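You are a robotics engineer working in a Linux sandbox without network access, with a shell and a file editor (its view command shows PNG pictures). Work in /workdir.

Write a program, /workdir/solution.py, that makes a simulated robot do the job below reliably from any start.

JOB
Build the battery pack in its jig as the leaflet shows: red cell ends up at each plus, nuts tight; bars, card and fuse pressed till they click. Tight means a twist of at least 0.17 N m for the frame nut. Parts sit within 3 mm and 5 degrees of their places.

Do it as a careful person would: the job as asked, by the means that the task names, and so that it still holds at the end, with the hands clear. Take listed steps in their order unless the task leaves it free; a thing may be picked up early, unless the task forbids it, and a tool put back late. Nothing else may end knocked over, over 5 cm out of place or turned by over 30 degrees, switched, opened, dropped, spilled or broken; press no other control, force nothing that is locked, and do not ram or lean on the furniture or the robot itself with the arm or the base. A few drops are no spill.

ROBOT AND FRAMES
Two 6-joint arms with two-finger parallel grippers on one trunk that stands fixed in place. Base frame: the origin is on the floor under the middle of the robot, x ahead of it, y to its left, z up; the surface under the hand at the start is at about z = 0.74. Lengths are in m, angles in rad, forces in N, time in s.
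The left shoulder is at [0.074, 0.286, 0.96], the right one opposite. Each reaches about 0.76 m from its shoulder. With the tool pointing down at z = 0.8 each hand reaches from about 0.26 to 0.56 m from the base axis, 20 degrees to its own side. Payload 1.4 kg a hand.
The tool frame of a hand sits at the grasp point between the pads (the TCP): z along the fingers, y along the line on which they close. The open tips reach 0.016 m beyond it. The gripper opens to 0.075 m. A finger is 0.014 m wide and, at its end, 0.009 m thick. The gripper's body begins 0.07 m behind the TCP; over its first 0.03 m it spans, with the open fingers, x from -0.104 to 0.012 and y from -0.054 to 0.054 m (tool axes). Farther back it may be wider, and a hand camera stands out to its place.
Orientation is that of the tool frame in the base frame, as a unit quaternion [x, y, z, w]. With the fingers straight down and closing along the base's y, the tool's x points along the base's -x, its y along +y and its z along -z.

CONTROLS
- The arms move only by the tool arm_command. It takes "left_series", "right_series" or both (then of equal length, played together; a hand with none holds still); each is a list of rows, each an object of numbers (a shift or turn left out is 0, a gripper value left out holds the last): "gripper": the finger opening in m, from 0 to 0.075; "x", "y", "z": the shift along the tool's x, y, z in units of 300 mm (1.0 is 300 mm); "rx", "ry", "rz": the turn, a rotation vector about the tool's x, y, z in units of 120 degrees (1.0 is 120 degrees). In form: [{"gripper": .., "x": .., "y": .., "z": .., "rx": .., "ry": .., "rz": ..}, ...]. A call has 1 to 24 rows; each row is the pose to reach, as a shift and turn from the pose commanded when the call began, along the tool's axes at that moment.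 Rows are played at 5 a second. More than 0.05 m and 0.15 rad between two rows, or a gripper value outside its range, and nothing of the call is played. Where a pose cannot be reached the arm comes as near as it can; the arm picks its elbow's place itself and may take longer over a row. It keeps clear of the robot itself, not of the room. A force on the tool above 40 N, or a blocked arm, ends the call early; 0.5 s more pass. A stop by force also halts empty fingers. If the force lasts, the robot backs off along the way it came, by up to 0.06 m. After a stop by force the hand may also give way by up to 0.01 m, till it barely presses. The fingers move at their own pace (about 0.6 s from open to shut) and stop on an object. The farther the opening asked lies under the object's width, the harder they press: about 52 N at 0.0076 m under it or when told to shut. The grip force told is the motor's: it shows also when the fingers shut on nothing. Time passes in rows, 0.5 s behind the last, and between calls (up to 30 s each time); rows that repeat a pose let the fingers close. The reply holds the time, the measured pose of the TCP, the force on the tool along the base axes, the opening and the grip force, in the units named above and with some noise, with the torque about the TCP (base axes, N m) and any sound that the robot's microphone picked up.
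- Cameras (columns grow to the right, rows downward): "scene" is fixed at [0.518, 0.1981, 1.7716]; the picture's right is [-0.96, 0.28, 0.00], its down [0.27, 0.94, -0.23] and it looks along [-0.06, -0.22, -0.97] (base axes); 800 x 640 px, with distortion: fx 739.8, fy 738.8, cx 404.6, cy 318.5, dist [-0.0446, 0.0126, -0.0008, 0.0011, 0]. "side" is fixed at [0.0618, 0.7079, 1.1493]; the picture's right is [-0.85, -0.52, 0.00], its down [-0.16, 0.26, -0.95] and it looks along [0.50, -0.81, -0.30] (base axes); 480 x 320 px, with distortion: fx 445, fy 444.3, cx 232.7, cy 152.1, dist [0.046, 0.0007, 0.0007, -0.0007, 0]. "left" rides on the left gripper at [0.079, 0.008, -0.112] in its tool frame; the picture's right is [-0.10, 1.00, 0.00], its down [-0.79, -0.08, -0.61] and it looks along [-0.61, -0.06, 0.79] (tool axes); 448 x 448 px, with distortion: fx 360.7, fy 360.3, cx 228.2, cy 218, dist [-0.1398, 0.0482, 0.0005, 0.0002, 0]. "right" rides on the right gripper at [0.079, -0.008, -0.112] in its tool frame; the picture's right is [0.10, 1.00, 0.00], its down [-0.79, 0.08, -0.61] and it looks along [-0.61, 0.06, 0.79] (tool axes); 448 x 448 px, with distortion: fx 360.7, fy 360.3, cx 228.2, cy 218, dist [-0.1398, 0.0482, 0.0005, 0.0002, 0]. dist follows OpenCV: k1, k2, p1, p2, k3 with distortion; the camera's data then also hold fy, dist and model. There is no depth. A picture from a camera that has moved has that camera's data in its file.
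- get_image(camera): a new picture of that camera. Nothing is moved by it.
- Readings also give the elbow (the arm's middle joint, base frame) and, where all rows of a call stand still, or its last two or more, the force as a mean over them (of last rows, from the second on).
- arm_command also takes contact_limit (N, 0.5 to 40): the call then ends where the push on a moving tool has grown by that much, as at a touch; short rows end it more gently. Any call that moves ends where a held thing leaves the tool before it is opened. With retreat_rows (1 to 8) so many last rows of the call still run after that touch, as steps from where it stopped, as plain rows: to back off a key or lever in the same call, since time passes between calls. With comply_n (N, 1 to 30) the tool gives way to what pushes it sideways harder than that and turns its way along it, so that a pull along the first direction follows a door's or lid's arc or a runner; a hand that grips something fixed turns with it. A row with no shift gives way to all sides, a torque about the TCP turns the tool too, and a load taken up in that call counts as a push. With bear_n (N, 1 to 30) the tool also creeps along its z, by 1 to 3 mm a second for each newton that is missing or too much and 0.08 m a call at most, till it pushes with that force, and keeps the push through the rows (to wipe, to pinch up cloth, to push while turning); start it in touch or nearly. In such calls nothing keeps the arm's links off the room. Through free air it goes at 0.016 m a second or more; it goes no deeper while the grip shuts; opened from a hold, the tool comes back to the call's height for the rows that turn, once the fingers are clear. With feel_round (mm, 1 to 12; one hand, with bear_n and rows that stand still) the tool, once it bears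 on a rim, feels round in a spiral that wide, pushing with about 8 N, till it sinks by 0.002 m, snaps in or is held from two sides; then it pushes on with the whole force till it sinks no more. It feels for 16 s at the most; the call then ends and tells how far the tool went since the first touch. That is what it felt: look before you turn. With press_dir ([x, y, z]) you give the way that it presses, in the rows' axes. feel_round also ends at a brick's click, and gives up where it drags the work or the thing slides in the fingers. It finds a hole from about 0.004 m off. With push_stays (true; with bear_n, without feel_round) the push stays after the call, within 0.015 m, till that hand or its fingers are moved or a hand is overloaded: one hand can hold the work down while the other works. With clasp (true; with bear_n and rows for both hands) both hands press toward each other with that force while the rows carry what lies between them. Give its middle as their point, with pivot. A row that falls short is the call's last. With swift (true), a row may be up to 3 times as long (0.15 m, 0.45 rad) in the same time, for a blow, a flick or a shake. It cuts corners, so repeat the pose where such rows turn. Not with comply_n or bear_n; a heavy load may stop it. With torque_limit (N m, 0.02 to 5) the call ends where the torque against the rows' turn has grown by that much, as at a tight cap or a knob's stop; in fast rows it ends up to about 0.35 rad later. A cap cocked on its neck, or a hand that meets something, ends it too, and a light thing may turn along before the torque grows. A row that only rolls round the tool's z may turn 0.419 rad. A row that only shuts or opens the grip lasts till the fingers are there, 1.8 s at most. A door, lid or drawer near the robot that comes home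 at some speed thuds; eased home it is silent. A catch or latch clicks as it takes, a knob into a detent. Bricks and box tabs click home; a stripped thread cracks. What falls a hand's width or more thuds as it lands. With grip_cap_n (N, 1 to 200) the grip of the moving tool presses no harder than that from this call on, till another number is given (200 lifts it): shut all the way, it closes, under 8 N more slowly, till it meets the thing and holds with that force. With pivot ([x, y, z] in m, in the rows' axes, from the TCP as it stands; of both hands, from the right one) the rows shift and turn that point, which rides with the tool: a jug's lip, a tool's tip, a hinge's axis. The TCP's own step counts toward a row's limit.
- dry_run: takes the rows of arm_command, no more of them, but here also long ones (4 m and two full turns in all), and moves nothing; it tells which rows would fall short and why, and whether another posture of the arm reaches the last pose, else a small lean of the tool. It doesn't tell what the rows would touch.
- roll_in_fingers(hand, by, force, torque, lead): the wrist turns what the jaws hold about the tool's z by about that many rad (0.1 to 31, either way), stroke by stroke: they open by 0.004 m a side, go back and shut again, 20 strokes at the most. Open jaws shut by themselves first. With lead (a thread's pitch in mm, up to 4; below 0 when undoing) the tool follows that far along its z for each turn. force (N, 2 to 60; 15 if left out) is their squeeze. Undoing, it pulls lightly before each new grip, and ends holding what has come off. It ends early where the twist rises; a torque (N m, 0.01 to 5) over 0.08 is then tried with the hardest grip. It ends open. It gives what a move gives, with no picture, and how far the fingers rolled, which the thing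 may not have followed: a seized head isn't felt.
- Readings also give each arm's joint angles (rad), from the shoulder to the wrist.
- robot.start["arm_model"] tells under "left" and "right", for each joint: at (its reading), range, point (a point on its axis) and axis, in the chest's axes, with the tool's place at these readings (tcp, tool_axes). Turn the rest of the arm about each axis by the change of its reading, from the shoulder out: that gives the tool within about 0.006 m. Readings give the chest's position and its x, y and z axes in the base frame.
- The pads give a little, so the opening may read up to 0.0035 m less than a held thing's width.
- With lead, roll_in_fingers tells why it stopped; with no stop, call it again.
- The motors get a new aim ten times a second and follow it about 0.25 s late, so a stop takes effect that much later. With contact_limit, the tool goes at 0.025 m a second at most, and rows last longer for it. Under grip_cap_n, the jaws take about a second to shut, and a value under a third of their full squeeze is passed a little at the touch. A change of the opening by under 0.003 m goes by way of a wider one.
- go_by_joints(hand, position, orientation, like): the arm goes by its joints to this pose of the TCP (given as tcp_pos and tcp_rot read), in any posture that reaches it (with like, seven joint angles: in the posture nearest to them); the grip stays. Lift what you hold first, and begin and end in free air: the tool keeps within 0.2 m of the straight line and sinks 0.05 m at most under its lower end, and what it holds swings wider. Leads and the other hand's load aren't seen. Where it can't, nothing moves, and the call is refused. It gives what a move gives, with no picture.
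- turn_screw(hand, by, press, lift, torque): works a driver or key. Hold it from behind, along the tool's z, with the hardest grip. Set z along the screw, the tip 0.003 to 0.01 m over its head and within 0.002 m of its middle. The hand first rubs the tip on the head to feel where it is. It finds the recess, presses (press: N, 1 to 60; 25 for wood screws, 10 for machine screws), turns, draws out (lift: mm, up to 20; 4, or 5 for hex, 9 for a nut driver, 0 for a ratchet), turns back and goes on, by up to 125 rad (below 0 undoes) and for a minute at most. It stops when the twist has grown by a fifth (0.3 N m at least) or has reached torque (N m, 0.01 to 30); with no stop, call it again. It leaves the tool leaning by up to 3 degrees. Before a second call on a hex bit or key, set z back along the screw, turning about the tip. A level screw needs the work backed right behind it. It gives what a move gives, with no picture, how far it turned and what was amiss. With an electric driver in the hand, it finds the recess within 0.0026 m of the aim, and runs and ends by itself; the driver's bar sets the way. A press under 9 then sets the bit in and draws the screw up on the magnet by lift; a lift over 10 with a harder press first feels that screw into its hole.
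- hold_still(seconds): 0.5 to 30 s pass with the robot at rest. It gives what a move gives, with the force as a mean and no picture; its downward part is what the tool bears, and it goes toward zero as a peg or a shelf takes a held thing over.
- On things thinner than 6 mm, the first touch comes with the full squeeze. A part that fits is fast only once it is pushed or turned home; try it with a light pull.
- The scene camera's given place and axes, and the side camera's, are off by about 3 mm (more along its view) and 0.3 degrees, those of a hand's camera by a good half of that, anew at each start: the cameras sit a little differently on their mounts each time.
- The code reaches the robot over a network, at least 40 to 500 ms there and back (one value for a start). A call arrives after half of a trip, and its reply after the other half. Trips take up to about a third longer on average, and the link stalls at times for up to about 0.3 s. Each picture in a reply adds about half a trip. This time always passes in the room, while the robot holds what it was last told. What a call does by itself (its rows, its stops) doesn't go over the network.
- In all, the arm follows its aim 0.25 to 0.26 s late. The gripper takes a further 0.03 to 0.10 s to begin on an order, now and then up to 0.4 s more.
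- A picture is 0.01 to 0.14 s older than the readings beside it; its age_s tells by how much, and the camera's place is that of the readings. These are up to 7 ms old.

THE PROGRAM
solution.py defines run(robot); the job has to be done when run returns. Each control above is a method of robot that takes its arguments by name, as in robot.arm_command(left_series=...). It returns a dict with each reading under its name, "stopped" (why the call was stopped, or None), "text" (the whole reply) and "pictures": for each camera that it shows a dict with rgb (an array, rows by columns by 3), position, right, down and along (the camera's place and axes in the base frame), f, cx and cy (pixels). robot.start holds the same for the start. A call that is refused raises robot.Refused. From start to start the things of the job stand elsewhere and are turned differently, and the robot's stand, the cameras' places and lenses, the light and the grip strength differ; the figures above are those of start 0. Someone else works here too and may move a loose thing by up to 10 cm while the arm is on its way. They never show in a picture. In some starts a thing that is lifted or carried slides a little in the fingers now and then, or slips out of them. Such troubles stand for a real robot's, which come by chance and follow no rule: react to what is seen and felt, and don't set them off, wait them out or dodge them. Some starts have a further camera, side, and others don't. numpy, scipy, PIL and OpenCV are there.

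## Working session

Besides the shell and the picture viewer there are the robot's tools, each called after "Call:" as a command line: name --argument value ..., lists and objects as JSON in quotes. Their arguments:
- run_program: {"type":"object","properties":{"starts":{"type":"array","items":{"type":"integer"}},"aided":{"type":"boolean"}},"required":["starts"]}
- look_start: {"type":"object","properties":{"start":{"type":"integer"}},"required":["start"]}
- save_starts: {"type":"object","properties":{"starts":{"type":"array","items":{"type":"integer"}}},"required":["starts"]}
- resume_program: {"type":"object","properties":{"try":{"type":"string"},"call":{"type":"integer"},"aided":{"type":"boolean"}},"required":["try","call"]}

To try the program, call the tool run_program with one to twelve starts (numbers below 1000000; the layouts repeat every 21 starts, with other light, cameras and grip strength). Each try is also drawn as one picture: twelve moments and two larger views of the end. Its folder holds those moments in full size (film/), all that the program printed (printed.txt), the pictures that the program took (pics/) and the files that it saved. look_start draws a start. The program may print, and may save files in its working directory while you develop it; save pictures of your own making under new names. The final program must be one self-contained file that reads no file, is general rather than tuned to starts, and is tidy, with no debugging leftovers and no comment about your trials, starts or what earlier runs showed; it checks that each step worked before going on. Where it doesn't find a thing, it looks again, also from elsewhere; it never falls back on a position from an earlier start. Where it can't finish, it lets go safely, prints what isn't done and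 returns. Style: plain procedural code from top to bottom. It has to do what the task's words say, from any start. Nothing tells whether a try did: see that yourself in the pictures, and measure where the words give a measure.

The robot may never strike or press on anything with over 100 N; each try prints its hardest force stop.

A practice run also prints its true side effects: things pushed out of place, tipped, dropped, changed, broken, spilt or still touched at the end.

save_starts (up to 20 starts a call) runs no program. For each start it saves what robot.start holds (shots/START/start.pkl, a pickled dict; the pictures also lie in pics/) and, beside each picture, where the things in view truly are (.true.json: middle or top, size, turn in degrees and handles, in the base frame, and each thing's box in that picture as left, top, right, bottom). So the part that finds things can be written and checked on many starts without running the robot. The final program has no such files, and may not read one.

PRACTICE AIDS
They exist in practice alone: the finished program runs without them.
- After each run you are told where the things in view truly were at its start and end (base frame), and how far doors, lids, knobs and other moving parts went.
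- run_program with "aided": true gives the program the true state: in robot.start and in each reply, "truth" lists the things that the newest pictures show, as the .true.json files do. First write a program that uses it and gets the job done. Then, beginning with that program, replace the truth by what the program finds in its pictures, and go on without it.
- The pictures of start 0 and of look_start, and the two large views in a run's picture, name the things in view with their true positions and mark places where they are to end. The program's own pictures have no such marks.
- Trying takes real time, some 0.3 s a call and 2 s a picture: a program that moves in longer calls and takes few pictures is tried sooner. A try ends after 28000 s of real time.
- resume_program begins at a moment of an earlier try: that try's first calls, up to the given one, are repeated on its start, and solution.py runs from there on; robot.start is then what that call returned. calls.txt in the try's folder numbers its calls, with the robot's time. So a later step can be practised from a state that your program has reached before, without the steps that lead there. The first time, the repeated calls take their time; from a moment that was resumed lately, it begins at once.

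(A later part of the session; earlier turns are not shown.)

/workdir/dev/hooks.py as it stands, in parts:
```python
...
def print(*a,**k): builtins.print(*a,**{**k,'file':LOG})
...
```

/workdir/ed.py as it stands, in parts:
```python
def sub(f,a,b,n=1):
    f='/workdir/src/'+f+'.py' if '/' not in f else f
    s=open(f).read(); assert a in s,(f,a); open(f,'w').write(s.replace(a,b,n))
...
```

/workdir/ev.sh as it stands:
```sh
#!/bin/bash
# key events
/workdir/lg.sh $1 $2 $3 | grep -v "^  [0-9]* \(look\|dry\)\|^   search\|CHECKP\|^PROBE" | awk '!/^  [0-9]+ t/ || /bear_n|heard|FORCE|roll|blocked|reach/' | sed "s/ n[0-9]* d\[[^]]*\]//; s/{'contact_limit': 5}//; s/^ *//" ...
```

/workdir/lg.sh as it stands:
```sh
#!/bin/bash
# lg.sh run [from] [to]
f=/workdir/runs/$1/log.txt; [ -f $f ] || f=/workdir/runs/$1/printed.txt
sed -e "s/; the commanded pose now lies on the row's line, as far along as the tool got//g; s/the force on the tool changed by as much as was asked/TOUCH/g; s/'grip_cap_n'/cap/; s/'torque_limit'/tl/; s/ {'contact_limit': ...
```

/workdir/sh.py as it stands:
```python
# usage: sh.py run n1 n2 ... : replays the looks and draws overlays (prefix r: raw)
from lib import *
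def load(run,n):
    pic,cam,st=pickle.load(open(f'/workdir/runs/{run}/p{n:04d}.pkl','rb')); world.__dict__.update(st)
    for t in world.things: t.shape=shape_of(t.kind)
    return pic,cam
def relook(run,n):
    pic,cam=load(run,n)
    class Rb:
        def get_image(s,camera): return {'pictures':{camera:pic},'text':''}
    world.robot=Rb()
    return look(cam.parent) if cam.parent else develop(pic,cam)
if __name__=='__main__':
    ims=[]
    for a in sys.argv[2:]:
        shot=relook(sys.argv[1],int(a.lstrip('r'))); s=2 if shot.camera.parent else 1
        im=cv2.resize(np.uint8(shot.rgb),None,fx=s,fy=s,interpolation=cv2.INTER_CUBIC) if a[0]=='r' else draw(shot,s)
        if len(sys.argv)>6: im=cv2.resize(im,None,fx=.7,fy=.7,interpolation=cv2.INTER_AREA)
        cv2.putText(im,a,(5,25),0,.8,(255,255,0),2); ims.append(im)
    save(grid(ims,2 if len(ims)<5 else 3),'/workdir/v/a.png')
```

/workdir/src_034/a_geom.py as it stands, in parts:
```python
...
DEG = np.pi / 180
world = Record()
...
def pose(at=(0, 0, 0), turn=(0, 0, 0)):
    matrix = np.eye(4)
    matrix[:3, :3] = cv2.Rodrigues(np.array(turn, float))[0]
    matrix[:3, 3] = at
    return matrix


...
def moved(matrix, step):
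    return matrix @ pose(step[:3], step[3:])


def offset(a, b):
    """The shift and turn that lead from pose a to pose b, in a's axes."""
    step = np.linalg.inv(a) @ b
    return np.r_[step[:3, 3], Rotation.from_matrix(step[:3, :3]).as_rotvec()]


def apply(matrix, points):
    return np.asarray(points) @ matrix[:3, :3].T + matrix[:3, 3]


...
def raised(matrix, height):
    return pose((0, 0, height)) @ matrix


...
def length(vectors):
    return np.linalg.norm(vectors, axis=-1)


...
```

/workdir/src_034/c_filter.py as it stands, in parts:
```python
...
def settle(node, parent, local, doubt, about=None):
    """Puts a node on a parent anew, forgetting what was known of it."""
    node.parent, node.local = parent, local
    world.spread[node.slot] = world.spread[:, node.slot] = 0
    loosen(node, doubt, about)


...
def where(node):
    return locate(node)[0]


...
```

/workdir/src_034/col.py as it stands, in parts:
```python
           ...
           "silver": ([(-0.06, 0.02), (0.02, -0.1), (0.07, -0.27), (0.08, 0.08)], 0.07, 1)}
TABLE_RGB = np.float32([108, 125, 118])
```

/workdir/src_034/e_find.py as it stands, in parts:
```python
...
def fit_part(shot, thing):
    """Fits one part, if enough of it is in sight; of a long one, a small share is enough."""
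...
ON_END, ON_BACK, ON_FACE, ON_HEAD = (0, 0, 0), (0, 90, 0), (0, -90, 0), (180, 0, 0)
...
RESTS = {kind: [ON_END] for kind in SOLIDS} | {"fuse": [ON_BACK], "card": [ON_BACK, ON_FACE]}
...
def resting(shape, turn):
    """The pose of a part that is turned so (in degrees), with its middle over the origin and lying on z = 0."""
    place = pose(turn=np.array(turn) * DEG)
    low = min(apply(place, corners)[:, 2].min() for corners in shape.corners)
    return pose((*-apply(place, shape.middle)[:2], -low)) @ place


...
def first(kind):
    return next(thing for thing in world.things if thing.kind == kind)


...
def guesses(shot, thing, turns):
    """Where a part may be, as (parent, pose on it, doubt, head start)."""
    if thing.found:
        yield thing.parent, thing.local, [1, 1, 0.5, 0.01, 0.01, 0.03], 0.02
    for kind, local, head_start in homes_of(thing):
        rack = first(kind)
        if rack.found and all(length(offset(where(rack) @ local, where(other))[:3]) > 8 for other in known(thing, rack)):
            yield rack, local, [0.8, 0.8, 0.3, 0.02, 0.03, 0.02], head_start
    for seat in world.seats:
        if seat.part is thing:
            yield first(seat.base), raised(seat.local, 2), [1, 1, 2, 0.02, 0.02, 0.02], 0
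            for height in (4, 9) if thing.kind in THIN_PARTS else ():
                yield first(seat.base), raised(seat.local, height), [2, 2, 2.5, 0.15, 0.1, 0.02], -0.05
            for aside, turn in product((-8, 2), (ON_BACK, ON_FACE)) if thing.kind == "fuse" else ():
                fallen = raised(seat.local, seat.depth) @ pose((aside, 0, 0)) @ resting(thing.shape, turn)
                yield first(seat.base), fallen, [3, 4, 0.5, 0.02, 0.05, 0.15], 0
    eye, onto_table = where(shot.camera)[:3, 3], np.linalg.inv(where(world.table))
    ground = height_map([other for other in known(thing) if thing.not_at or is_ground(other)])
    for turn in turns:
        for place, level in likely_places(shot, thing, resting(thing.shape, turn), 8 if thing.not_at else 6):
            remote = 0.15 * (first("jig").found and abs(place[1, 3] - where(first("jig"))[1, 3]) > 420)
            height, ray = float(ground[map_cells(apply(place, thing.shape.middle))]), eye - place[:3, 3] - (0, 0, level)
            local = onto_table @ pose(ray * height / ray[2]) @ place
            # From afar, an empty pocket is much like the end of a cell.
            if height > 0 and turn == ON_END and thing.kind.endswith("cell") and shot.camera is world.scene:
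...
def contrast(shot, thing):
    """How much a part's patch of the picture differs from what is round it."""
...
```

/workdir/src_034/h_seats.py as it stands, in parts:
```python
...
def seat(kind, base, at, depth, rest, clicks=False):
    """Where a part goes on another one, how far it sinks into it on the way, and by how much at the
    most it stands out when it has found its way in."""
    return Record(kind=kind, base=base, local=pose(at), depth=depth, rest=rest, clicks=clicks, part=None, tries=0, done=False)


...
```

View /workdir/v/a.png

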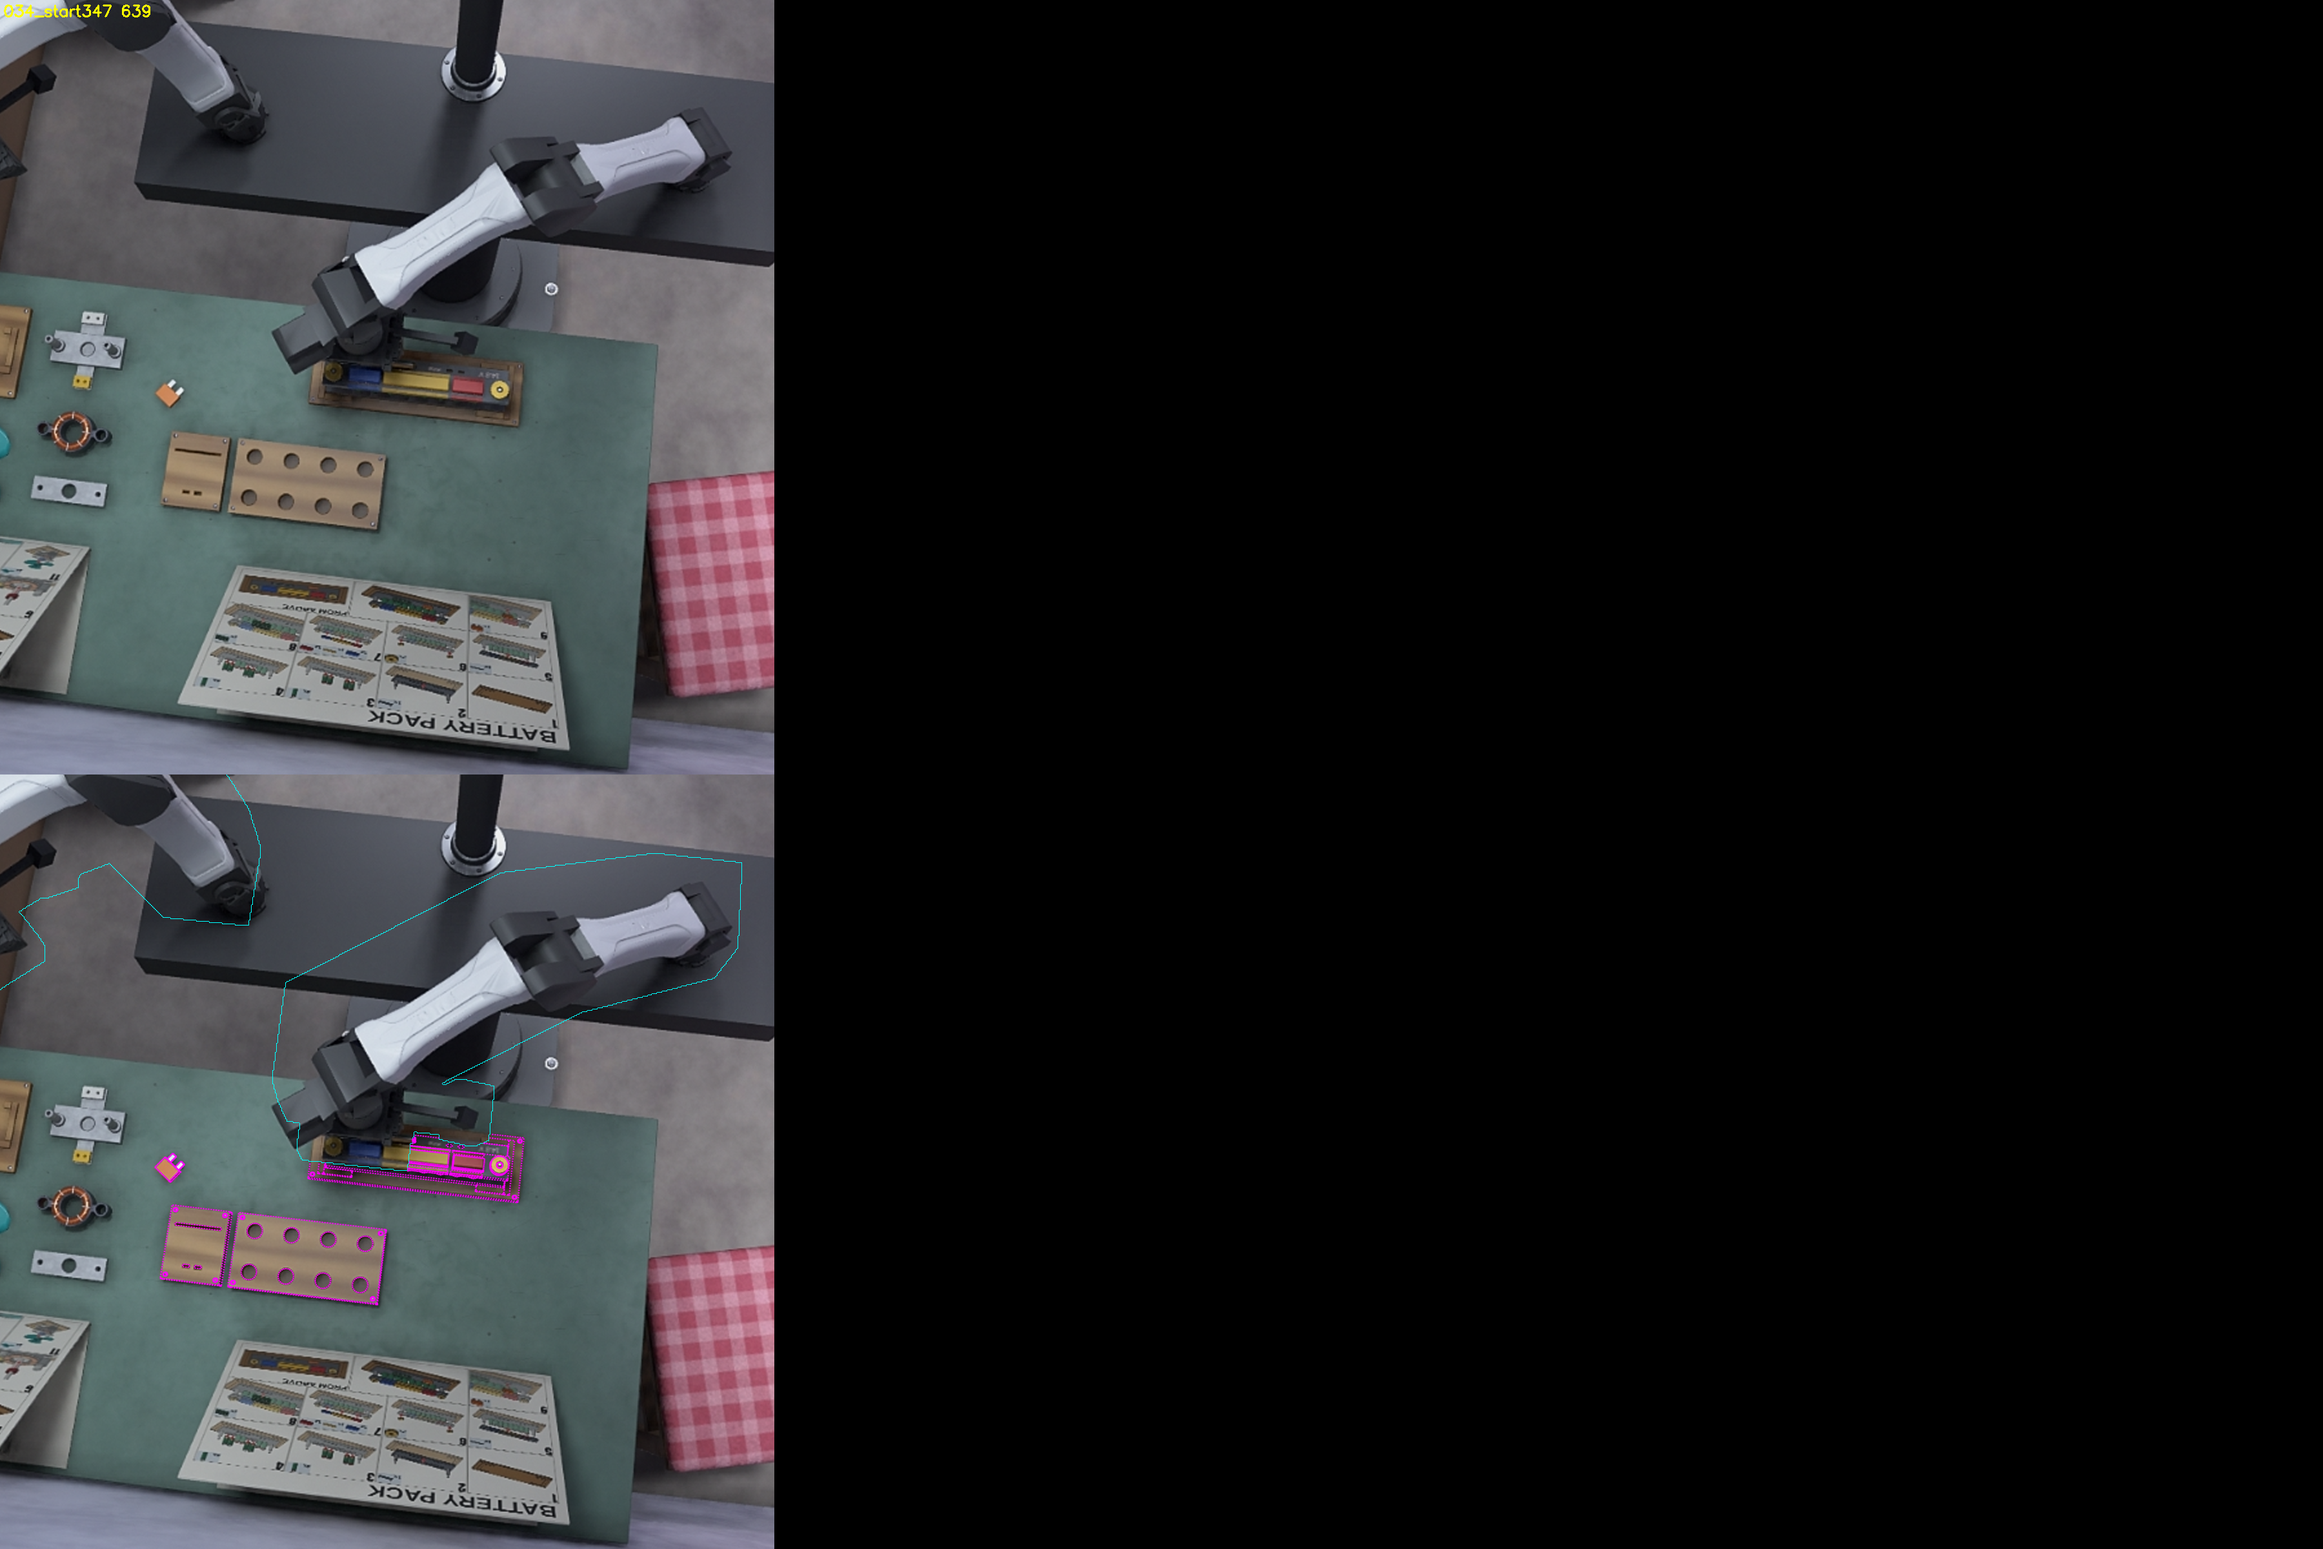

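```bash
cd /workdir && export OMP_NUM_THREADS=1 && for f in $(grep -l "to holder lean -\?0.27 fuse" runs/0{29,30,31,32,33,34}*/log.txt); do echo $f; grep -E "PICK.*fuse|THUMB fuse|in\?.*fuse|TROUBLE.*fuse|SEAT fuse" $f | cut -c1-120 | uniq | head -9; done | head -70
cat > a2.py <<'E'
from sh import *
for n in (446,537,448,320):
    shot=relook('034_start341',n); t=min([t for t in world.things if t.kind=='nut'],key=lambda t:length(where(t)[:3,3]-where(shot.camera)[:3,3]))
    mid=apply(t.local,t.shape.middle)*(1,1,0); out=[]; t0=time.time(); print(n,t.result.quality,t.result.support)
    for turn in RESTS['nut']:
        rest=resting(t.shape,turn)
        for yaw in np.arange(0,360,30) if abs(rest[2,2])<.9 else [0]:
            settle(t,world.table,pose(mid,(0,0,yaw*DEG))@rest,[3,3,0.5,0.02,0.02,0.25]); r=fit_part(shot,t)
            out.append((round(r.quality,2),round(r.support,2),turn,int(yaw)))
    print(sorted(out)[::-1][:6],time.time()-t0)
E
python a2.py | sed 's/np.float64//g'
```

```text
runs/032_start299/log.txt
PICK w28 to holder lean 0.27 fuse right at[346.8 -323.9 739.5] cost 23.7 legs 1 pitch -10/80 pad[-5.2 0.0 26.0]
      in? True fuse out 9.8 [-0.4 -0.1 8.9][0.8 14.7 -0.3]
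      in? False fuse out 9.5 [-0.1 0.1 9.3][0.4 0.5 0.1]
PICK w28 to holder lean 0.00 fuse right at[344.8 -56.6 762.7] cost 13.7 legs 1 pitch 64/65 pad[3.0 0.0 22.0]
      in? True fuse out 8.6 [0.5 0.2 8.4][0.5 -0.6 -0.5]
      in? True fuse out 5.7 [-0.7 -0.1 5.1][2.5 0.1 0.3]
THUMB fuse left z [ 0.34  0.06 -0.94] x [0.93 0.16 0.34]
TROUBLE the fuse is not fast in its place
      in? True fuse out 6.2 [0.4 -0.3 5.2][3.4 -1.6 -0.4]
runs/032_start302/log.txt
PICK w28 to card rack lean -0.17 fuse right at[384.0 -262.8 740.8] cost 34.1 legs 1 pitch -25/65 pad[7.6 -0.0 22.0]
      in? False fuse out 11.8 [-0.4 0.4 11.3][-0.0 8.9 0.5]
      in? False fuse out 11.8 [-0.8 -0.1 11.2][-0.2 8.8 0.3]
      in? True fuse out 6.7 [1.7 -0.9 6.1][-0.2 8.7 -0.1]
PICK w9 to holder lean -0.17 fuse right at[448.7 -398.3 742.6] cost 48.6 legs 1 pitch 5/5 pad[0.0 0.0 29.0]
      in? True fuse out 9.4 [-0.9 -1.0 8.7][-0.6 -9.3 -0.0]
      in? True fuse out 4.1 [-1.8 -0.2 3.8][0.1 -3.6 0.7]
THUMB fuse left z [-0.17 -0.03 -0.98] x [ 0.97  0.17 -0.17]
TROUBLE the fuse is not fast in its place
runs/033_start320/log.txt
PICK w28 to holder lean 0.27 fuse right at[357.4 -310.9 744.1] cost 23.7 legs 1 pitch -10/80 pad[-5.2 0.0 26.0]
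      in? True fuse out 9.4 [-0.4 0.1 8.7][0.1 14.7 -0.2]
      in? False fuse out 9.8 [-1.9 0.3 9.0][-0.2 15.4 0.4]
PICK w28 to holder lean 0.17 fuse right at[349.4 -41.2 767.2] cost 24.8 legs 1 pitch 59/75 pad[-3.0 0.0 26.0]
      in? True fuse out 7.7 [-2.1 0.3 7.1][-0.1 9.6 0.0]
      in? True fuse out 7.9 [-1.0 0.3 7.3][-0.3 8.7 0.6]
THUMB fuse left z [ 0. -0. -1.] x [-0.  1. -0.]
TROUBLE the fuse is not fast in its place
      in? True fuse out 3.2 [0.6 0.3 3.1][-0.0 -1.0 0.2]
runs/033_start323/log.txt
PICK w28 to card rack lean -0.17 fuse right at[381.4 -270.9 743.4] cost 34.1 legs 1 pitch -25/65 pad[7.6 -0.0 22.0]
      in? True fuse out 6.6 [2.0 -1.6 6.0][-0.5 8.9 0.3]
PICK w9 to holder lean -0.17 fuse right at[444.3 -408.3 745.1] cost 48.2 legs 1 pitch 5/5 pad[0.0 0.0 26.0]
      in? False fuse out 14.7 [2.6 0.5 14.0][0.1 -11.7 -0.0]
      in? False fuse out 15.2 [3.2 -1.1 14.5][-0.4 -11.8 0.2]
      in? False fuse out 15.1 [3.6 0.3 14.3][-0.4 -12.0 0.3]
      in? True fuse out -0.0 [0.0 2.6 -0.1][0.3 0.5 0.3]
      in? False fuse out -11.2 [145.4 -332.2 -13.3][-1.0 -1.5 -180.0]
PICK w9 to holder lean -0.17 fuse right at[445.1 -405.0 744.0] cost 51.5 legs 1 pitch 16/15 pad[0.0 0.0 26.0]
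runs/034_start347/log.txt
PICK w28 to node lean 0.00 fuse right at[410.0 -341.1 744.4] cost 33.1 pitch 15/15 pad[-7.6 0.0 22.0]
PICK w28 to holder lean 0.27 fuse right at[376.8 -295.0 744.4] cost 23.6 pitch -10/80 pad[-5.2 0.0 26.0]
      in? True fuse out 10.0 [-0.2 0.3 9.1][0.6 14.6 -0.6]
      in? False fuse out 9.9 [-2.0 0.3 9.1][0.6 14.9 -0.4]
PICK w28 to holder lean 0.17 fuse right at[352.4 37.3 767.6] cost 24.4 pitch 60/75 pad[-3.0 0.0 26.0]
TROUBLE the fuse holds against a pull
      in? False fuse out 11.6 [-3.1 1.1 10.7][0.8 14.8 0.3]
PICK w28 to holder lean 0.17 fuse right at[351.4 38.3 769.3] cost 36.1 pitch 60/75 pad[-3.0 0.0 26.0]
TROUBLE the fingers missed the fuseTraceback (most recent call last):
  File "/workdir/a2.py", line 4, in <module>
    mid=apply(t.local,t.shape.middle)*(1,1,0); out=[]; t0=time.time(); print(n,t.result.quality,t.result.support)
                                                                               ^^^^^^^^^^^^^^^^
AttributeError: 'NoneType' object has no attribute 'quality'
```

```bash
cd /workdir && export OMP_NUM_THREADS=1 && cat > a2.py <<'E'
from sh import *
for n in (446,537,448,320):
    shot=relook('034_start341',n); t=min([t for t in world.things if t.kind=='nut' and t.found and t.parent is world.table],key=lambda t:length(where(t)[:3,3]-where(shot.camera.parent)[:3,3]))
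    mid=apply(t.local,t.shape.middle)*(1,1,0); out=[]; t0=time.time(); r=fit_part(shot,t); print(n,r.quality,r.support)
    for turn in RESTS['nut']:
        rest=resting(t.shape,turn)
        for yaw in np.arange(0,360,30) if abs(rest[2,2])<.9 else [0]:
            settle(t,world.table,pose(mid,(0,0,yaw*DEG))@rest,[3,3,0.5,0.02,0.02,0.25]); r=fit_part(shot,t)
            out.append((round(r.quality,2),round(r.support,2),turn,int(yaw)))
    print(sorted(out)[::-1][:6],time.time()-t0)
E
python a2.py | sed 's/np.float64//g'
cat > a3.py <<'E'
from sh import *
for n in (683,698,700,710,716,718):
    if not os.path.exists(f'runs/034_start347/p{n:04d}.pkl'): continue
    shot=relook('034_start347',n); t=first('fuse'); h=first('holder'); s=world.seats[-1]; out=[]
    t.found=True
    for lean,z in [(0,4),(0,9),(.3,9),(.6,10.5),(.7,11),(-.3,9),(-.6,10.5)]:
        settle(t,h,raised(s.local,z)@pose(turn=(0,lean,0)),[1.5,1.5,1.5,0.05,0.15,0.02]); r=fit_part(shot,t)
        if r: d=offset(s.local,moved(t.local,r.motion)); out.append((lean,round(r.quality,2),round(contrast(shot,t),2),d[:3].round(1).tolist(),round(d[4]/DEG)))
    print(n,*out,sep='\n   ')
E
python a3.py | sed 's/np.float64//g; s/np.float32//g'
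```

```text
446 1.0101125203832324 0.5705825157709563
[((1.4), (0.89), (0, 90, 0), 240), ((1.39), (0.88), (0, 90, 0), 210), ((1.03), (0.54), (0, 90, 0), 30), ((1.01), (0.56), (0, 50, 0), 270), ((0.99), (0.55), (0, 50, 0), 240), ((0.96), (0.5), (0, 50, 0), 300)] 0.6080560684204102
537 1.0468342225261595 0.557816332740897
[((1.38), (0.87), (0, 50, 0), 90), ((1.37), (0.88), (0, 50, 0), 60), ((1.36), (0.86), (0, 50, 0), 30), ((1.16), (0.67), (0, 50, 0), 180), ((1.15), (0.66), (0, 50, 0), 210), ((1.12), (0.61), (0, 50, 0), 120)] 0.6297967433929443
448 1.0815982411582872 0.6349056708519729
[((1.37), (0.87), (0, 90, 0), 240), ((1.37), (0.87), (0, 90, 0), 210), ((1.07), (0.62), (0, 50, 0), 270), ((1.06), (0.58), (0, 90, 0), 270), ((1.04), (0.56), (0, 90, 0), 30), ((1.01), (0.58), (0, 50, 0), 300)] 0.5921447277069092
320 1.4689813592919876 0.9369637135841062
[((1.47), (0.94), (0, 0, 0), 0), ((1.14), (0.63), (180, 0, 0), 0), ((1.11), (0.61), (0, 50, 0), 210), ((1.07), (0.58), (0, 50, 0), 150), ((1.06), (0.58), (0, 50, 0), 270), ((1.04), (0.55), (0, 50, 0), 240)] 0.578486442565918
683
   (0, (1.13), (0.48), [-3.8, 0.1, 8.4], 11)
   (0, (1.22), (0.68), [-1.7, 0.3, 9.7], 7)
   (0.3, (1.21), (0.67), [-3.7, 0.2, 9.5], 16)
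   (0.6, (1.0), (0.62), [1.5, 0.4, 7.5], 22)
   (0.7, (0.88), (0.58), [-1.2, 0.3, 9.2], 29)
   (-0.3, (1.14), (0.61), [-1.5, 0.1, 8.8], 3)
   (-0.6, (0.88), (0.42), [0.3, 0.1, 13.7], -30)
698
   (0, (1.32), (0.52), [-0.8, 0.1, 9.3], 11)
   (0, (1.39), (0.82), [-0.1, 0.2, 9.3], 11)
   (0.3, (1.2), (0.83), [2.5, 0.4, 9.3], 17)
   (0.6, (1.45), (0.81), [-1.4, 0.3, 11.3], 40)
   (0.7, (1.44), (0.82), [0.3, 0.4, 10.8], 39)
   (-0.3, (1.29), (0.59), [-1.6, 0.2, 8.9], 11)
   (-0.6, (0.98), (0.4), [2.6, 0.3, 14.1], -32)
700
   (0, (1.2), (0.58), [1.2, 0.2, 7.4], 6)
   (0, (1.26), (0.84), [2.9, 0.2, 7.5], 2)
   (0.3, (1.2), (0.83), [1.7, 0.2, 7.1], 9)
   (0.6, (1.33), (0.83), [-0.8, 0.1, 11.2], 40)
   (0.7, (1.33), (0.82), [-0.0, 0.2, 11.1], 40)
   (-0.3, (0.97), (0.8), [2.5, 0.1, 10.1], -15)
   (-0.6, (0.93), (0.81), [2.4, 0.2, 11.2], -35)
710
   (0, (0.65), (0.19), [-1.7, 0.6, 3.1], 4)
   (0, (0.65), (0.39), [-1.1, 0.6, 12.2], 6)
   (0.3, (1.02), (0.5), [2.5, 1.2, 12.9], 17)
   (0.6, (1.24), (0.54), [-1.3, 1.0, 13.2], 37)
   (0.7, (1.22), (0.53), [-0.9, 1.1, 12.1], 38)
   (-0.3, (0.61), (0.08), [-5.4, 0.2, 9.9], 3)
   (-0.6, (0.54), (0.07), [-3.6, 0.7, 10.6], -17)
716
   (0, (0.64), (0.18), [-1.0, 0.1, 4.1], 8)
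   (0, (0.61), (0.21), [-2.4, 0.1, 8.5], 8)
   (0.3, (1.04), (0.41), [-0.5, 0.2, 10.1], 25)
   (0.6, (1.19), (0.47), [-0.5, -0.0, 12.1], 39)
   (0.7, (1.19), (0.47), [-0.1, 0.1, 11.7], 38)
   (-0.3, (0.73), (0.11), [3.2, 0.8, 8.7], -18)
   (-0.6, (0.64), (0.08), [-1.1, 0.5, 14.6], -49)
718
   (0, (0.65), (0.19), [2.6, 0.1, 4.1], -4)
   (0, (0.51), (0.33), [-0.2, 0.9, 9.8], 1)
   (0.3, (1.0), (0.49), [3.7, 1.5, 9.6], 16)
   (0.6, (1.25), (0.53), [-1.5, 0.9, 13.5], 39)
   (0.7, (1.2), (0.53), [-1.0, 1.0, 12.7], 39)
   (-0.3, (0.6), (0.08), [-4.9, 0.2, 10.2], 2)
   (-0.6, (0.57), (0.04), [-3.6, 1.3, 10.9], -17)
```

```bash
cd /workdir && cat ed.py && python - <<'E'
from ed import *
sub('e_find','''        yield thing.parent, thing.local, [1, 1, 0.5, 0.01, 0.01, 0.03], 0.02
''','''        yield thing.parent, thing.local, [1, 1, 0.5, 0.01, 0.01, 0.03], 0.02
    if thing.found and thing.kind == "nut" and thing.parent is world.table and shot.camera is not world.scene:
        # A nut has much the same outline however it lies.
        under = apply(thing.local, thing.shape.middle) * (1, 1, 0)
        for turn in RESTS["nut"]:
            for yaw in np.arange(0, 360, 30 if turn[1] else 360) * DEG:
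                yield world.table, pose(under, (0, 0, yaw)) @ resting(thing.shape, turn), [3, 3, 0.5, 0.02, 0.02, 0.25], -0.05
''')
sub('e_find','''            for aside, turn in product((-8, 2), (ON_BACK, ON_FACE)) if thing.kind == "fuse" else ():
                fallen = raised(seat.local, seat.depth) @ pose((aside, 0, 0)) @ resting(thing.shape, turn)
                yield first(seat.base), fallen, [3, 4, 0.5, 0.02, 0.05, 0.15], 0
''','''            if thing.kind == "fuse":
                # It may have toppled against the cells, or flat onto the holder.
                mouth = raised(seat.local, seat.depth)
                yield first(seat.base), mouth @ pose(turn=(0, 0.68, 0)), [1.5, 1.5, 1, 0.05, 0.08, 0.02], 0
                for aside, turn in product((-8, 2), (ON_BACK, ON_FACE)):
                    yield first(seat.base), mouth @ pose((aside, 0, 0)) @ resting(thing.shape, turn), [3, 4, 0.5, 0.02, 0.05, 0.15], 0
''')
E
grep -n -B14 -A3 "held up" runs/034_start344/log.txt | cut -c1-200; grep -n -B12 -A3 "held up" runs/034_start365/log.txt | cut -c1-200; W=170 ./ev.sh 034_start318 | awk '/SEAT plus/{n++} n==2' | head -50
```

```text
def sub(f,a,b,n=1):
    f='/workdir/src/'+f+'.py' if '/' not in f else f
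    s=open(f).read(); assert a in s,(f,a); open(f,'w').write(s.replace(a,b,n))
def cut(f,a,b,new):
    f='/workdir/src/'+f+'.py' if '/' not in f else f
    s=open(f).read(); i=s.index(a); j=s.index(b,i+1) if b else len(s); open(f,'w').write(s[:i]+new+s[j:])
652-      in? True nut out -0.4 [0.1 0.1 -0.4][-0.0 -0.0 -0.0]
653-  554 t1046 arm_ r n1 d[0.0 0.3 0.7] got[0.7 1.1 0.3] F[-1.1 -0.3 -0.3] gap40.2 {'swift': True} 
654-  555 look r hand [0.2 1.1 -0.5 0.0 0.2 -0.0] nut 0.88/0.89[0.1 0.1 -0.4 -0.0 -0.0 0.0]
655-  556 t1048 arm_ r n4 d[0.1 -0.2 40.1] got[1.5 0.9 39.1] F[0.2 -0.8 -1.6] gap40.2  
656-      in? True nut out -0.4 [0.1 0.1 -0.4][-0.0 0.0 0.0]
657-SEAT nut 236 real 1794
658-PICK w16 to holder lean 0.00 blue bar right at[543.9 -142.5 735.2] cost 4.7 pitch 25/25 pad[0.0 0.0 15.0]
659-  558 t1055 arm_ r n20 d[207.8 94.9 -80.8] got[207.5 93.6 -77.7] F[-0.4 0.3 1.9] gap40.2  
660-  559 t1056 arm_ r n3 d[-0.0 0.0 -0.0] got[0.3 0.2 -1.0] F[-2.5 -0.3 0.0] gap22.5  
661-  560 look r hand [1.4 1.1 -1.0 -0.2 0.2 -0.2] 
662-  561 t1059 arm_ r n4 d[1.2 -0.5 -22.3] got[1.3 0.8 -21.1] F[-0.6 0.5 0.3] gap22.5  
663-  562 look r hand [-1.1 -0.8 -0.1 -0.0 0.0 0.2] 
664-  563 t1061 arm_ r n4 d[-0.5 0.3 -21.8] got[-1.1 -1.4 -18.3] F[-0.7 1.8 10.9] gap22.5  
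665-  564 t1062 arm_ r n2 d[0.5 1.7 -3.6] got[-0.3 0.6 -1.4] F[-6.1 -1.6 12.5] gap22.5  
666:TROUBLE the right hand is held up
667-CLEAR HANDS
668-  565 t1064 arm_ r n4 d[-0.1 -0.3 40.0] got[1.9 0.1 31.1] F[0.6 0.3 -1.6] gap22.2  
669-PICK w16 to holder lean 0.00 blue bar right at[544.0 -142.6 735.2] cost 5.5 pitch 40/40 pad[0.0 -8.0 17.5]
569-  483 t889 arm_ r n4 d[0.1 -0.1 40.1] got[2.1 -0.3 39.8] F[-0.2 -0.1 -0.9] gap40.3  
570-      in? True nut out -0.2 [0.1 0.0 -0.2][-0.0 -0.0 0.0]
571-SEAT nut 221 real 1603
572-PICK w16 to holder lean 0.00 blue bar right at[546.9 -162.8 740.1] cost 1.3 pitch 20/20 pad[0.0 0.0 15.0]
573-  485 t895 arm_ r n20 d[207.5 93.6 -80.5] got[205.4 94.5 -78.2] F[-5.0 -1.8 0.5] gap40.3  
574-  486 t897 arm_ r n3 d[0.0 -0.0 0.0] got[0.2 0.2 -1.0] F[0.8 0.4 0.7] gap22.5  
575-  487 look r hand [0.1 0.0 -0.4 -0.1 0.0 -0.2] 
576-  488 t899 arm_ r n4 d[1.8 -0.7 -21.5] got[2.6 -1.8 -20.7] F[-2.2 -0.9 1.2] gap22.5  
577-  489 look r hand [-0.1 0.2 -0.0 -0.1 -0.1 -0.1] 
578-  490 t901 arm_ r n4 d[-0.6 1.0 -20.7] got[-0.4 0.6 -18.9] F[2.0 1.3 7.1] gap22.6  
579-  491 t902 arm_ r n2 d[-0.2 0.4 -1.8] got[0.0 0.0 -0.5] F[-4.8 -2.3 6.8] gap22.6  
580-  492 t903 arm_ r n2 d[-0.2 0.4 -1.4] got[-0.2 0.0 0.1] F[1.4 1.0 11.9] gap22.6  
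581:TROUBLE the right hand is held up
582-CLEAR HANDS
583-  493 t904 arm_ r n4 d[-0.2 -0.2 39.6] got[0.6 -0.5 31.1] F[0.1 0.5 -1.3] gap22.5  
584-PICK w16 to holder lean 0.00 blue bar right at[546.8 -163.2 740.1] cost 4.6 pitch 35/35 pad[0.0 -8.0 15.0]
SEAT plus 39 real 540
PICK w18 to holder lean 0.00 plus cell right at[579.6 -188.7 737.2] cost 1.1 pitch 25/25 pad[0 0 57.0]
AIM [0.0 0] 13.2
lower plus cell [-1.0 0.6 15.9] -> [-0.2 1.5 2.2][0.3 -0.3 0.1]
SLID plus cell 6.0
in? False plus cell out 4.2 [-2.7 -5.1 4.2][-2.8 0.8 0.1]
AIM [0.0 0] 13.2
SLID plus cell 6.0
lower plus cell [-0.1 0.1 15.2] -> [1.3 1.1 12.8][0.2 -0.4 0.3]
in? False plus cell out 12.6 [2.6 0.5 12.5][0.3 -0.5 0]
AIM [-1.3 0] 13.2
lower plus cell [-1.5 0.3 15.9] -> [-0.8 -1.1 12.3][0.1 -0.2 -0.1]
in? False plus cell out 12.8 [-0.2 -1.0 12.8][0.1 -0.3 -0.2]
AIM [1.3 0] 13.2
lower plus cell [1.8 0.4 16.5] -> [2.3 1.2 12.5][0.2 -0.2 0.3]
in? False plus cell out 12.5 [3.6 0.6 12.5][0.3 -0.2 0.2]
AIM [0.0 1.2] 13.2
lower plus cell [0.2 1.3 16.6] -> [1.5 2.2 12.4][-0.1 0.1 -0.1]
in? False plus cell out 12.5 [2.5 2.0 12.5][0.0 0 -0.3]
AIM [0.0 -1.2] 13.2
lower plus cell [0.4 -0.2 15.6] -> [2.2 0.6 12.5][0.4 -0.5 0.1]
in? False plus cell out 12.5 [2.9 0.8 12.5][0.6 -0.5 0.1]
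TROUBLE the plus cell does not go into its place
CLEAR HANDS
PUT plus cell [440.0 -120.0 737.3]
lower plus cell [-0.2 0.1 10.8] -> [-0.5 0 -0.9][-0.1 0.2 0]
in? False plus cell out -16.5 [61.1 -11.8 -16.5][0 0 -44.4]
PICK w18 to holder lean 0.00 plus cell right at[439.1 -121.0 737.3] cost 0.1 pitch 15/15 pad[0.0 0 57.0]
AIM [0.0 0] 13.2
lower plus cell [-1.4 -0.7 14.9] -> [-0.8 0.5 1.8][0.2 0 0.1]
in? True plus cell out 2.0 [-0.3 0.3 2.0][0.1 0 0]
in? True plus cell out 0.2 [-0.9 0.9 0.2][1.0 0.4 0]
```

```bash
cd /workdir && for r in 344 331; do grep -n -B22 -A8 "has tipped" runs/034_start$r/log.txt | cut -c1-230; echo; done; grep -B3 -A25 "THUMB card right" runs/034_start347/log.txt | cut -c1-200 | head -60
```

```text
748-  635 t1174 arm_ l n3 d[0.0 0.0 0.0] got[0.0 0.0 0.0] F[1.1 -0.2 -0.1] gap14.6  
749-  636 t1175 arm_ l n4 d[0.2 0.3 40.0] got[0.1 0.6 39.3] F[0.2 -1.2 -2.0] gap14.5  
750-  637 t1179 arm_ l n11 d[-42.8 -159.3 69.2] got[-43.8 -160.6 73.9] F[0.1 -1.1 1.2] gap14.5  
751-    AIM [0.0 0.0] 3.9
752-      SLID red bar 6.0
753-  638 look l hand [-0.1 -0.1 -0.1 -0.2 -0.1 0.1] holder 1.00/0.85[-0.0 -0.8 -0.2 -0.0 0.0 -0.1] red bar 0.84/0.93[0.3 2.2 3.4 4.2 -0.0 0.2]
754-  639 t1181 arm_ l n4 d[0.3 -0.6 -23.6] got[1.3 1.4 -26.3] F[1.2 -1.2 0.8] gap14.5  
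755-  640 t1183 arm_ l n2 d[-0.9 -2.3 2.7] got[-0.5 -0.8 0.6] F[0.6 -0.7 -1.2] gap14.5  
756-  641 t1184 arm_ l n2 d[-0.5 -1.6 2.1] got[-0.2 -3.0 2.4] F[0.1 1.5 -1.2] gap14.5  
757-  642 t1185 arm_ l n2 d[-0.2 1.5 -0.2] got[0.0 0.1 0.4] F[2.2 -2.3 0.2] gap14.5  
758-  643 look l hand [1.7 0.1 0.6 -0.2 0.2 -0.2] red bar 0.87/0.91[0.1 -0.4 -0.3 -0.1 0.1 0.1]
759-  644 t1187 arm_ l n2 d[-0.5 0.1 -1.9] got[-0.1 0.1 -1.2] F[3.2 -2.9 1.2] gap14.5  
760-  645 t1188 arm_ l n2 d[-0.3 0.1 -0.7] got[-0.1 0.0 -0.3] F[1.3 -2.6 2.8] gap14.5  
761-  646 t1190 arm_ l n6 d[-0.0 -0.1 -7.4] got[0.1 0.0 -0.2] F[-1.4 1.4 1.1] gap14.5 {'contact_limit': 5} stopped in row 4 (left hand): the force on the tool changed by as much as was asked; the commanded pose now lies on the row
762-  647 t1191 arm_ l n6 d[-0.0 -0.1 -7.2] got[0.3 0.2 0.1] F[0.7 0.9 2.5] gap14.5 {'contact_limit': 7} stopped in row 2 (left hand): the force on the tool changed by as much as was asked; the commanded pose now lies on the row's
763-      lower red bar [0.3 -0.2 6.9] -> [0.7 0.0 6.8][-0.3 -0.2 0.0]
764-  648 t1208 arm_ l n10 d[0.0 0.0 -0.0] got[-0.3 1.0 -1.6] F[-0.8 2.3 9.3] gap14.5 {'bear_n': 8, 'press_dir': [0.3311197581569966, -0.007753594773985072, 0.9435568809171694], 'feel_round': 4}  the left tool went since the first
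765-  649 t1209 arm_ l n2 d[0.0 0.3 2.9] got[0.0 -0.3 0.6] F[-0.8 0.4 5.7] gap14.5  
766-  650 t1211 arm_ l n2 d[0.2 -1.5 2.2] got[-0.4 -0.3 0.8] F[1.7 -1.9 2.9] gap14.5  
767-      bear_down red bar [0.7 0.0 6.8] -> [-0.5 -0.8 7.3][-1.8 -0.7 -0.7]
768-  651 look l hand [0.9 0.0 -0.4 -0.2 0.0 -0.1] red bar 0.67/0.91[-0.0 -0.0 -0.0 -0.0 -0.1 -0.2]
769-      in? False red bar out 8.2 [-0.5 0.2 7.5][-1.8 -1.0 -0.5]
770:TROUBLE the red bar has tipped in the fingers
771-CLEAR HANDS
772-  652 t1213 arm_ l n3 d[0.2 0.3 25.1] got[-1.7 2.9 19.6] F[-0.1 0.2 -1.9] gap14.5  
773-PUT red bar [380.0 40.0 735.1]
774-  653 t1218 arm_ l n15 d[47.3 94.9 -90.3] got[45.1 94.1 -86.0] F[0.0 -0.3 0.9] gap14.5  
775-  654 look l hand [0.7 0.2 0.2 -0.2 0.0 0.2] red bar 0.64/0.89[0.0 0.2 0.0 -0.0 -0.0 0.1]
776-  655 t1220 arm_ l n3 d[3.2 0.7 -12.9] got[3.1 0.7 -12.5] F[-0.4 0.2 0.7] gap14.5  
777-  656 t1223 arm_ l n11 d[-0.0 -0.1 -13.0] got[1.0 -0.6 -8.1] F[1.5 -1.1 3.5] gap14.5 {'contact_limit': 5} stopped in row 9 (left hand): the force on the tool changed by as much as was asked; the commanded pose now lies on the 
778-  657 t1224 arm_ l n4 d[-0.0 -0.0 -4.9] got[-0.1 -0.1 0.0] F[0.9 -0.4 3.1] gap14.5 {'contact_limit': 5} stopped in row 3 (left hand): the force on the tool changed by as much as was asked; the commanded pose now lies on the ro

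636-  538 t953 arm_ r n2 d[1.3 1.1 1.9] got[0.8 0.7 0.6] F[1.2 1.0 -0.6] gap21.6  
637-  539 t954 arm_ r n2 d[0.5 0.4 1.2] got[0.0 0.4 0.2] F[1.1 0.8 -0.6] gap21.6  
638-  540 t955 arm_ r n3 d[0.0 0.0 0.0] got[1.0 0.0 0.7] F[1.6 1.2 0.5] gap14.8  
639-  541 t956 arm_ r n4 d[-0.1 -0.2 39.6] got[1.4 -0.4 38.8] F[0.6 0.5 -1.3] gap14.8  
640-  542 t960 arm_ r n14 d[-70.1 135.2 66.5] got[-70.7 134.2 68.9] F[-1.8 -1.1 0.3] gap14.8  
641-    AIM [0.0 0.0] 3.9
642-  543 look r hand [0.6 0.8 -0.3 -0.0 0.2 -0.1] blue bar 0.74/0.74[-0.1 0.0 -0.0 0.1 0.0 -0.0]
643-  544 t962 arm_ r n3 d[2.1 1.5 -17.3] got[3.4 2.0 -16.9] F[-0.4 0.8 1.0] gap14.8  
644-  545 t963 arm_ r n2 d[-1.4 -0.6 -0.5] got[-1.0 -0.1 -0.6] F[-0.6 -0.6 -0.2] gap14.8  
645-      SLID blue bar 1.4
646-  546 look r hand [-0.1 1.0 -0.3 -0.1 0.1 -0.2] blue bar 0.82/0.76[0.2 -1.9 1.6 -1.9 -0.1 0.1]
647-  547 t965 arm_ r n2 d[0.5 0.9 -4.6] got[-0.8 0.1 -5.2] F[-2.0 0.1 2.3] gap14.8  
648-  548 t966 arm_ r n2 d[1.2 0.8 0.6] got[1.5 1.1 0.8] F[-2.7 -2.3 0.3] gap14.8  
649-  549 t968 arm_ r n6 d[0.1 0.0 -7.1] got[0.3 0.4 -0.8] F[-1.2 -0.8 0.9] gap14.8 {'contact_limit': 5} stopped in row 5 (right hand): the force on the tool changed by as much as was asked; the commanded pose now lies on the row'
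650-  550 t969 arm_ r n5 d[0.1 0.0 -6.3] got[-0.7 0.9 0.1] F[-0.4 -0.4 0.4] gap14.8 {'contact_limit': 7} stopped in row 2 (right hand): the force on the tool changed by as much as was asked; the commanded pose now lies on the row'
651-      lower blue bar [0.3 0.3 6.6] -> [-0.0 1.6 5.9][-0.0 -0.3 0.2]
652-  551 t986 arm_ r n10 d[-0.0 -0.0 -0.0] got[-0.6 -0.3 -1.8] F[-0.1 1.5 10.3] gap14.8 {'bear_n': 8, 'press_dir': [0.3733852244445256, 2.3556258258318085e-05, 0.9276763840971768], 'feel_round': 4}  the right tool went since the 
653-  552 t987 arm_ r n2 d[3.6 6.1 5.2] got[0.5 1.1 1.2] F[-2.8 -2.2 3.0] gap14.8  
654-  553 t988 arm_ r n2 d[-4.8 -3.3 -0.4] got[-0.5 -0.2 0.1] F[-0.1 -0.4 2.5] gap14.8  
655-      bear_down blue bar [-0.0 1.6 5.9] -> [0.1 3.0 5.8][2.2 -1.3 0.0]
656-  554 look r hand [0.9 0.3 -0.7 0.1 0.1 -0.1] blue bar 0.64/0.76[0.1 -0.1 -0.0 -0.2 -0.0 0.0]
657-      in? False blue bar out 7.0 [-0.2 1.4 6.1][1.9 -1.6 0.0]
658:TROUBLE the blue bar has tipped in the fingers
659-CLEAR HANDS
660-  555 t990 arm_ r n3 d[0.1 -0.2 24.9] got[-4.4 -2.2 19.0] F[-0.5 0.2 -1.2] gap14.8  
661-PUT blue bar [440.0 -80.0 744.3]
662-  556 t995 arm_ r n10 d[64.4 -108.9 -86.8] got[61.3 -110.2 -85.5] F[0.5 0.0 0.5] gap0.0  
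663-TROUBLE the blue bar slipped out of the fingers
664-LOSE blue bar [436.4 -80.7 765.5]
665-  557 t996 arm_ r n3 d[-0.0 -0.0 -0.0] got[-0.2 -0.4 -0.8] F[0.2 0.2 -0.2] gap22.1  
666-  558 t998 arm_ r n4 d[-0.1 -0.2 39.7] got[1.4 -0.6 38.2] F[2.0 1.4 -1.4] gap22.1  

  599 look r hand [1.1 -0.8 -0.3 0.2 -0.1 -0.3] holder 0.79/0.55[0.8 0.6 0.0 -0.0 0.1 0.1] card 0.75/0.88[-2.9 -0.1 2.6 1.2 1.3 0.1]
   search card 0.8 True [(np.float64(1.26), '[352.6 -47.8 757.5]', np.float64(1.0)), (np.float64(1.24), '[357.2 -48.0 756.1]', np.float64(1.0))]
      in? True card out 0.7 [-0.2 -0.0 0.6][-0.2 0.3 0.1]
THUMB card right z [-0.  0. -1.] x [-0. -1. -0.]
  600 t1187 arm_ r n20 d[5.4 3.2 29.0] got[4.2 2.2 31.4] F[0.7 0.9 0.7] gap65.6  
  601 t1189 arm_ r n3 d[-0.0 0.0 0.0] got[0.9 0.1 -1.2] F[-2.0 -1.3 -0.5] gap0.0  
  602 look r hand [-0.5 -0.1 -0.8 0.2 -0.1 0.0] 
  603 t1191 arm_ r n4 d[2.3 -0.2 -23.0] got[0.9 -0.7 -22.3] F[-2.0 -1.4 0.8] gap0.0  
  604 look r hand [0.4 0.3 -0.1 0.1 0.0 -0.2] 
  605 t1194 arm_ r n3 d[2.0 0.6 -17.6] got[2.9 1.0 -17.6] F[-2.1 -1.4 0.7] gap0.0  
  606 t1195 arm_ r n2 d[-1.0 -0.3 0.0] got[-0.4 0.3 0.0] F[-0.4 0.2 1.0] gap0.0  
  607 t1196 arm_ r n2 d[-0.6 -0.6 0.0] got[-0.8 -1.3 -0.3] F[0.8 0.5 -0.1] gap0.0  
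  608 t1197 arm_ r n2 d[0.2 0.7 0.3] got[-0.1 0.0 0.1] F[-0.5 0.1 -0.3] gap0.0  
  609 t1199 arm_ r n7 d[-0.0 -0.0 -8.0] got[0.4 0.7 -1.9] F[-0.9 0.6 2.5] gap0.0 {'contact_limit': 5} stopped in row 6 (right hand): the force on the tool changed by as much as was asked; the commande
  610 t1200 arm_ r n5 d[-0.0 0.0 -6.1] got[-0.1 0.4 0.0] F[-0.5 -0.1 2.1] gap0.0 {'contact_limit': 5} stopped in row 3 (right hand): the force on the tool changed by as much as was asked; the commande
  611 t1205 arm_ r n19 d[0.0 0.0 0.0] got[0.3 -1.2 -3.7] F[-2.9 -2.5 26.2] gap0.0 {'bear_n': 25, 'press_dir': [-0.0009074112375233597, -0.04109150606046165, 0.9991549753339221]} 
  612 t1206 arm_ r n2 d[2.4 2.1 7.1] got[0.3 1.0 1.9] F[-1.3 -0.8 14.3] gap0.0  
  613 t1207 arm_ r n2 d[1.9 1.9 3.9] got[0.2 0.5 1.0] F[-1.9 -1.5 6.6] gap0.0  
  614 t1208 arm_ r n2 d[-1.3 -0.8 1.8] got[0.3 -0.2 0.4] F[1.1 1.1 5.9] gap0.0  
  615 t1210 arm_ r n2 d[4.1 3.5 1.8] got[0.7 2.1 0.0] F[-3.2 -2.5 1.8] gap0.0  
  616 t1211 arm_ r n3 d[0.1 0.1 24.9] got[4.2 4.9 23.7] F[-0.2 0.8 -1.4] gap0.0  
  617 look r hand [-0.0 -0.9 0.1 0.1 -0.2 -0.1] card 0.90/0.80[-0.6 0.3 0.5 0.4 1.2 0.3]
   search card 0.8 True [(np.float64(1.23), '[353.3 -47.2 756.5]', np.float64(1.0)), (np.float64(1.22), '[353.9 -47.3 757.4]', np.float64(1.0))]
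TROUBLE the card is not fast in its place
CLEAR HANDS
  618 t1214 arm_ r n4 d[0.1 0.1 39.9] got[0.8 0.1 38.4] F[0.0 0.4 -1.0] gap0.0  
      in? True card out 1.3 [-0.9 0.1 1.1][0.1 4.0 0.1]
THUMB card left z [-0. -0. -1.] x [-0.  1. -0.]
  619 t1219 arm_ r n21 d[-163.9 -506.0 111.0] got[-158.9 -507.7 109.1] F[1.4 -1.8 1.3] gap0.0  
```

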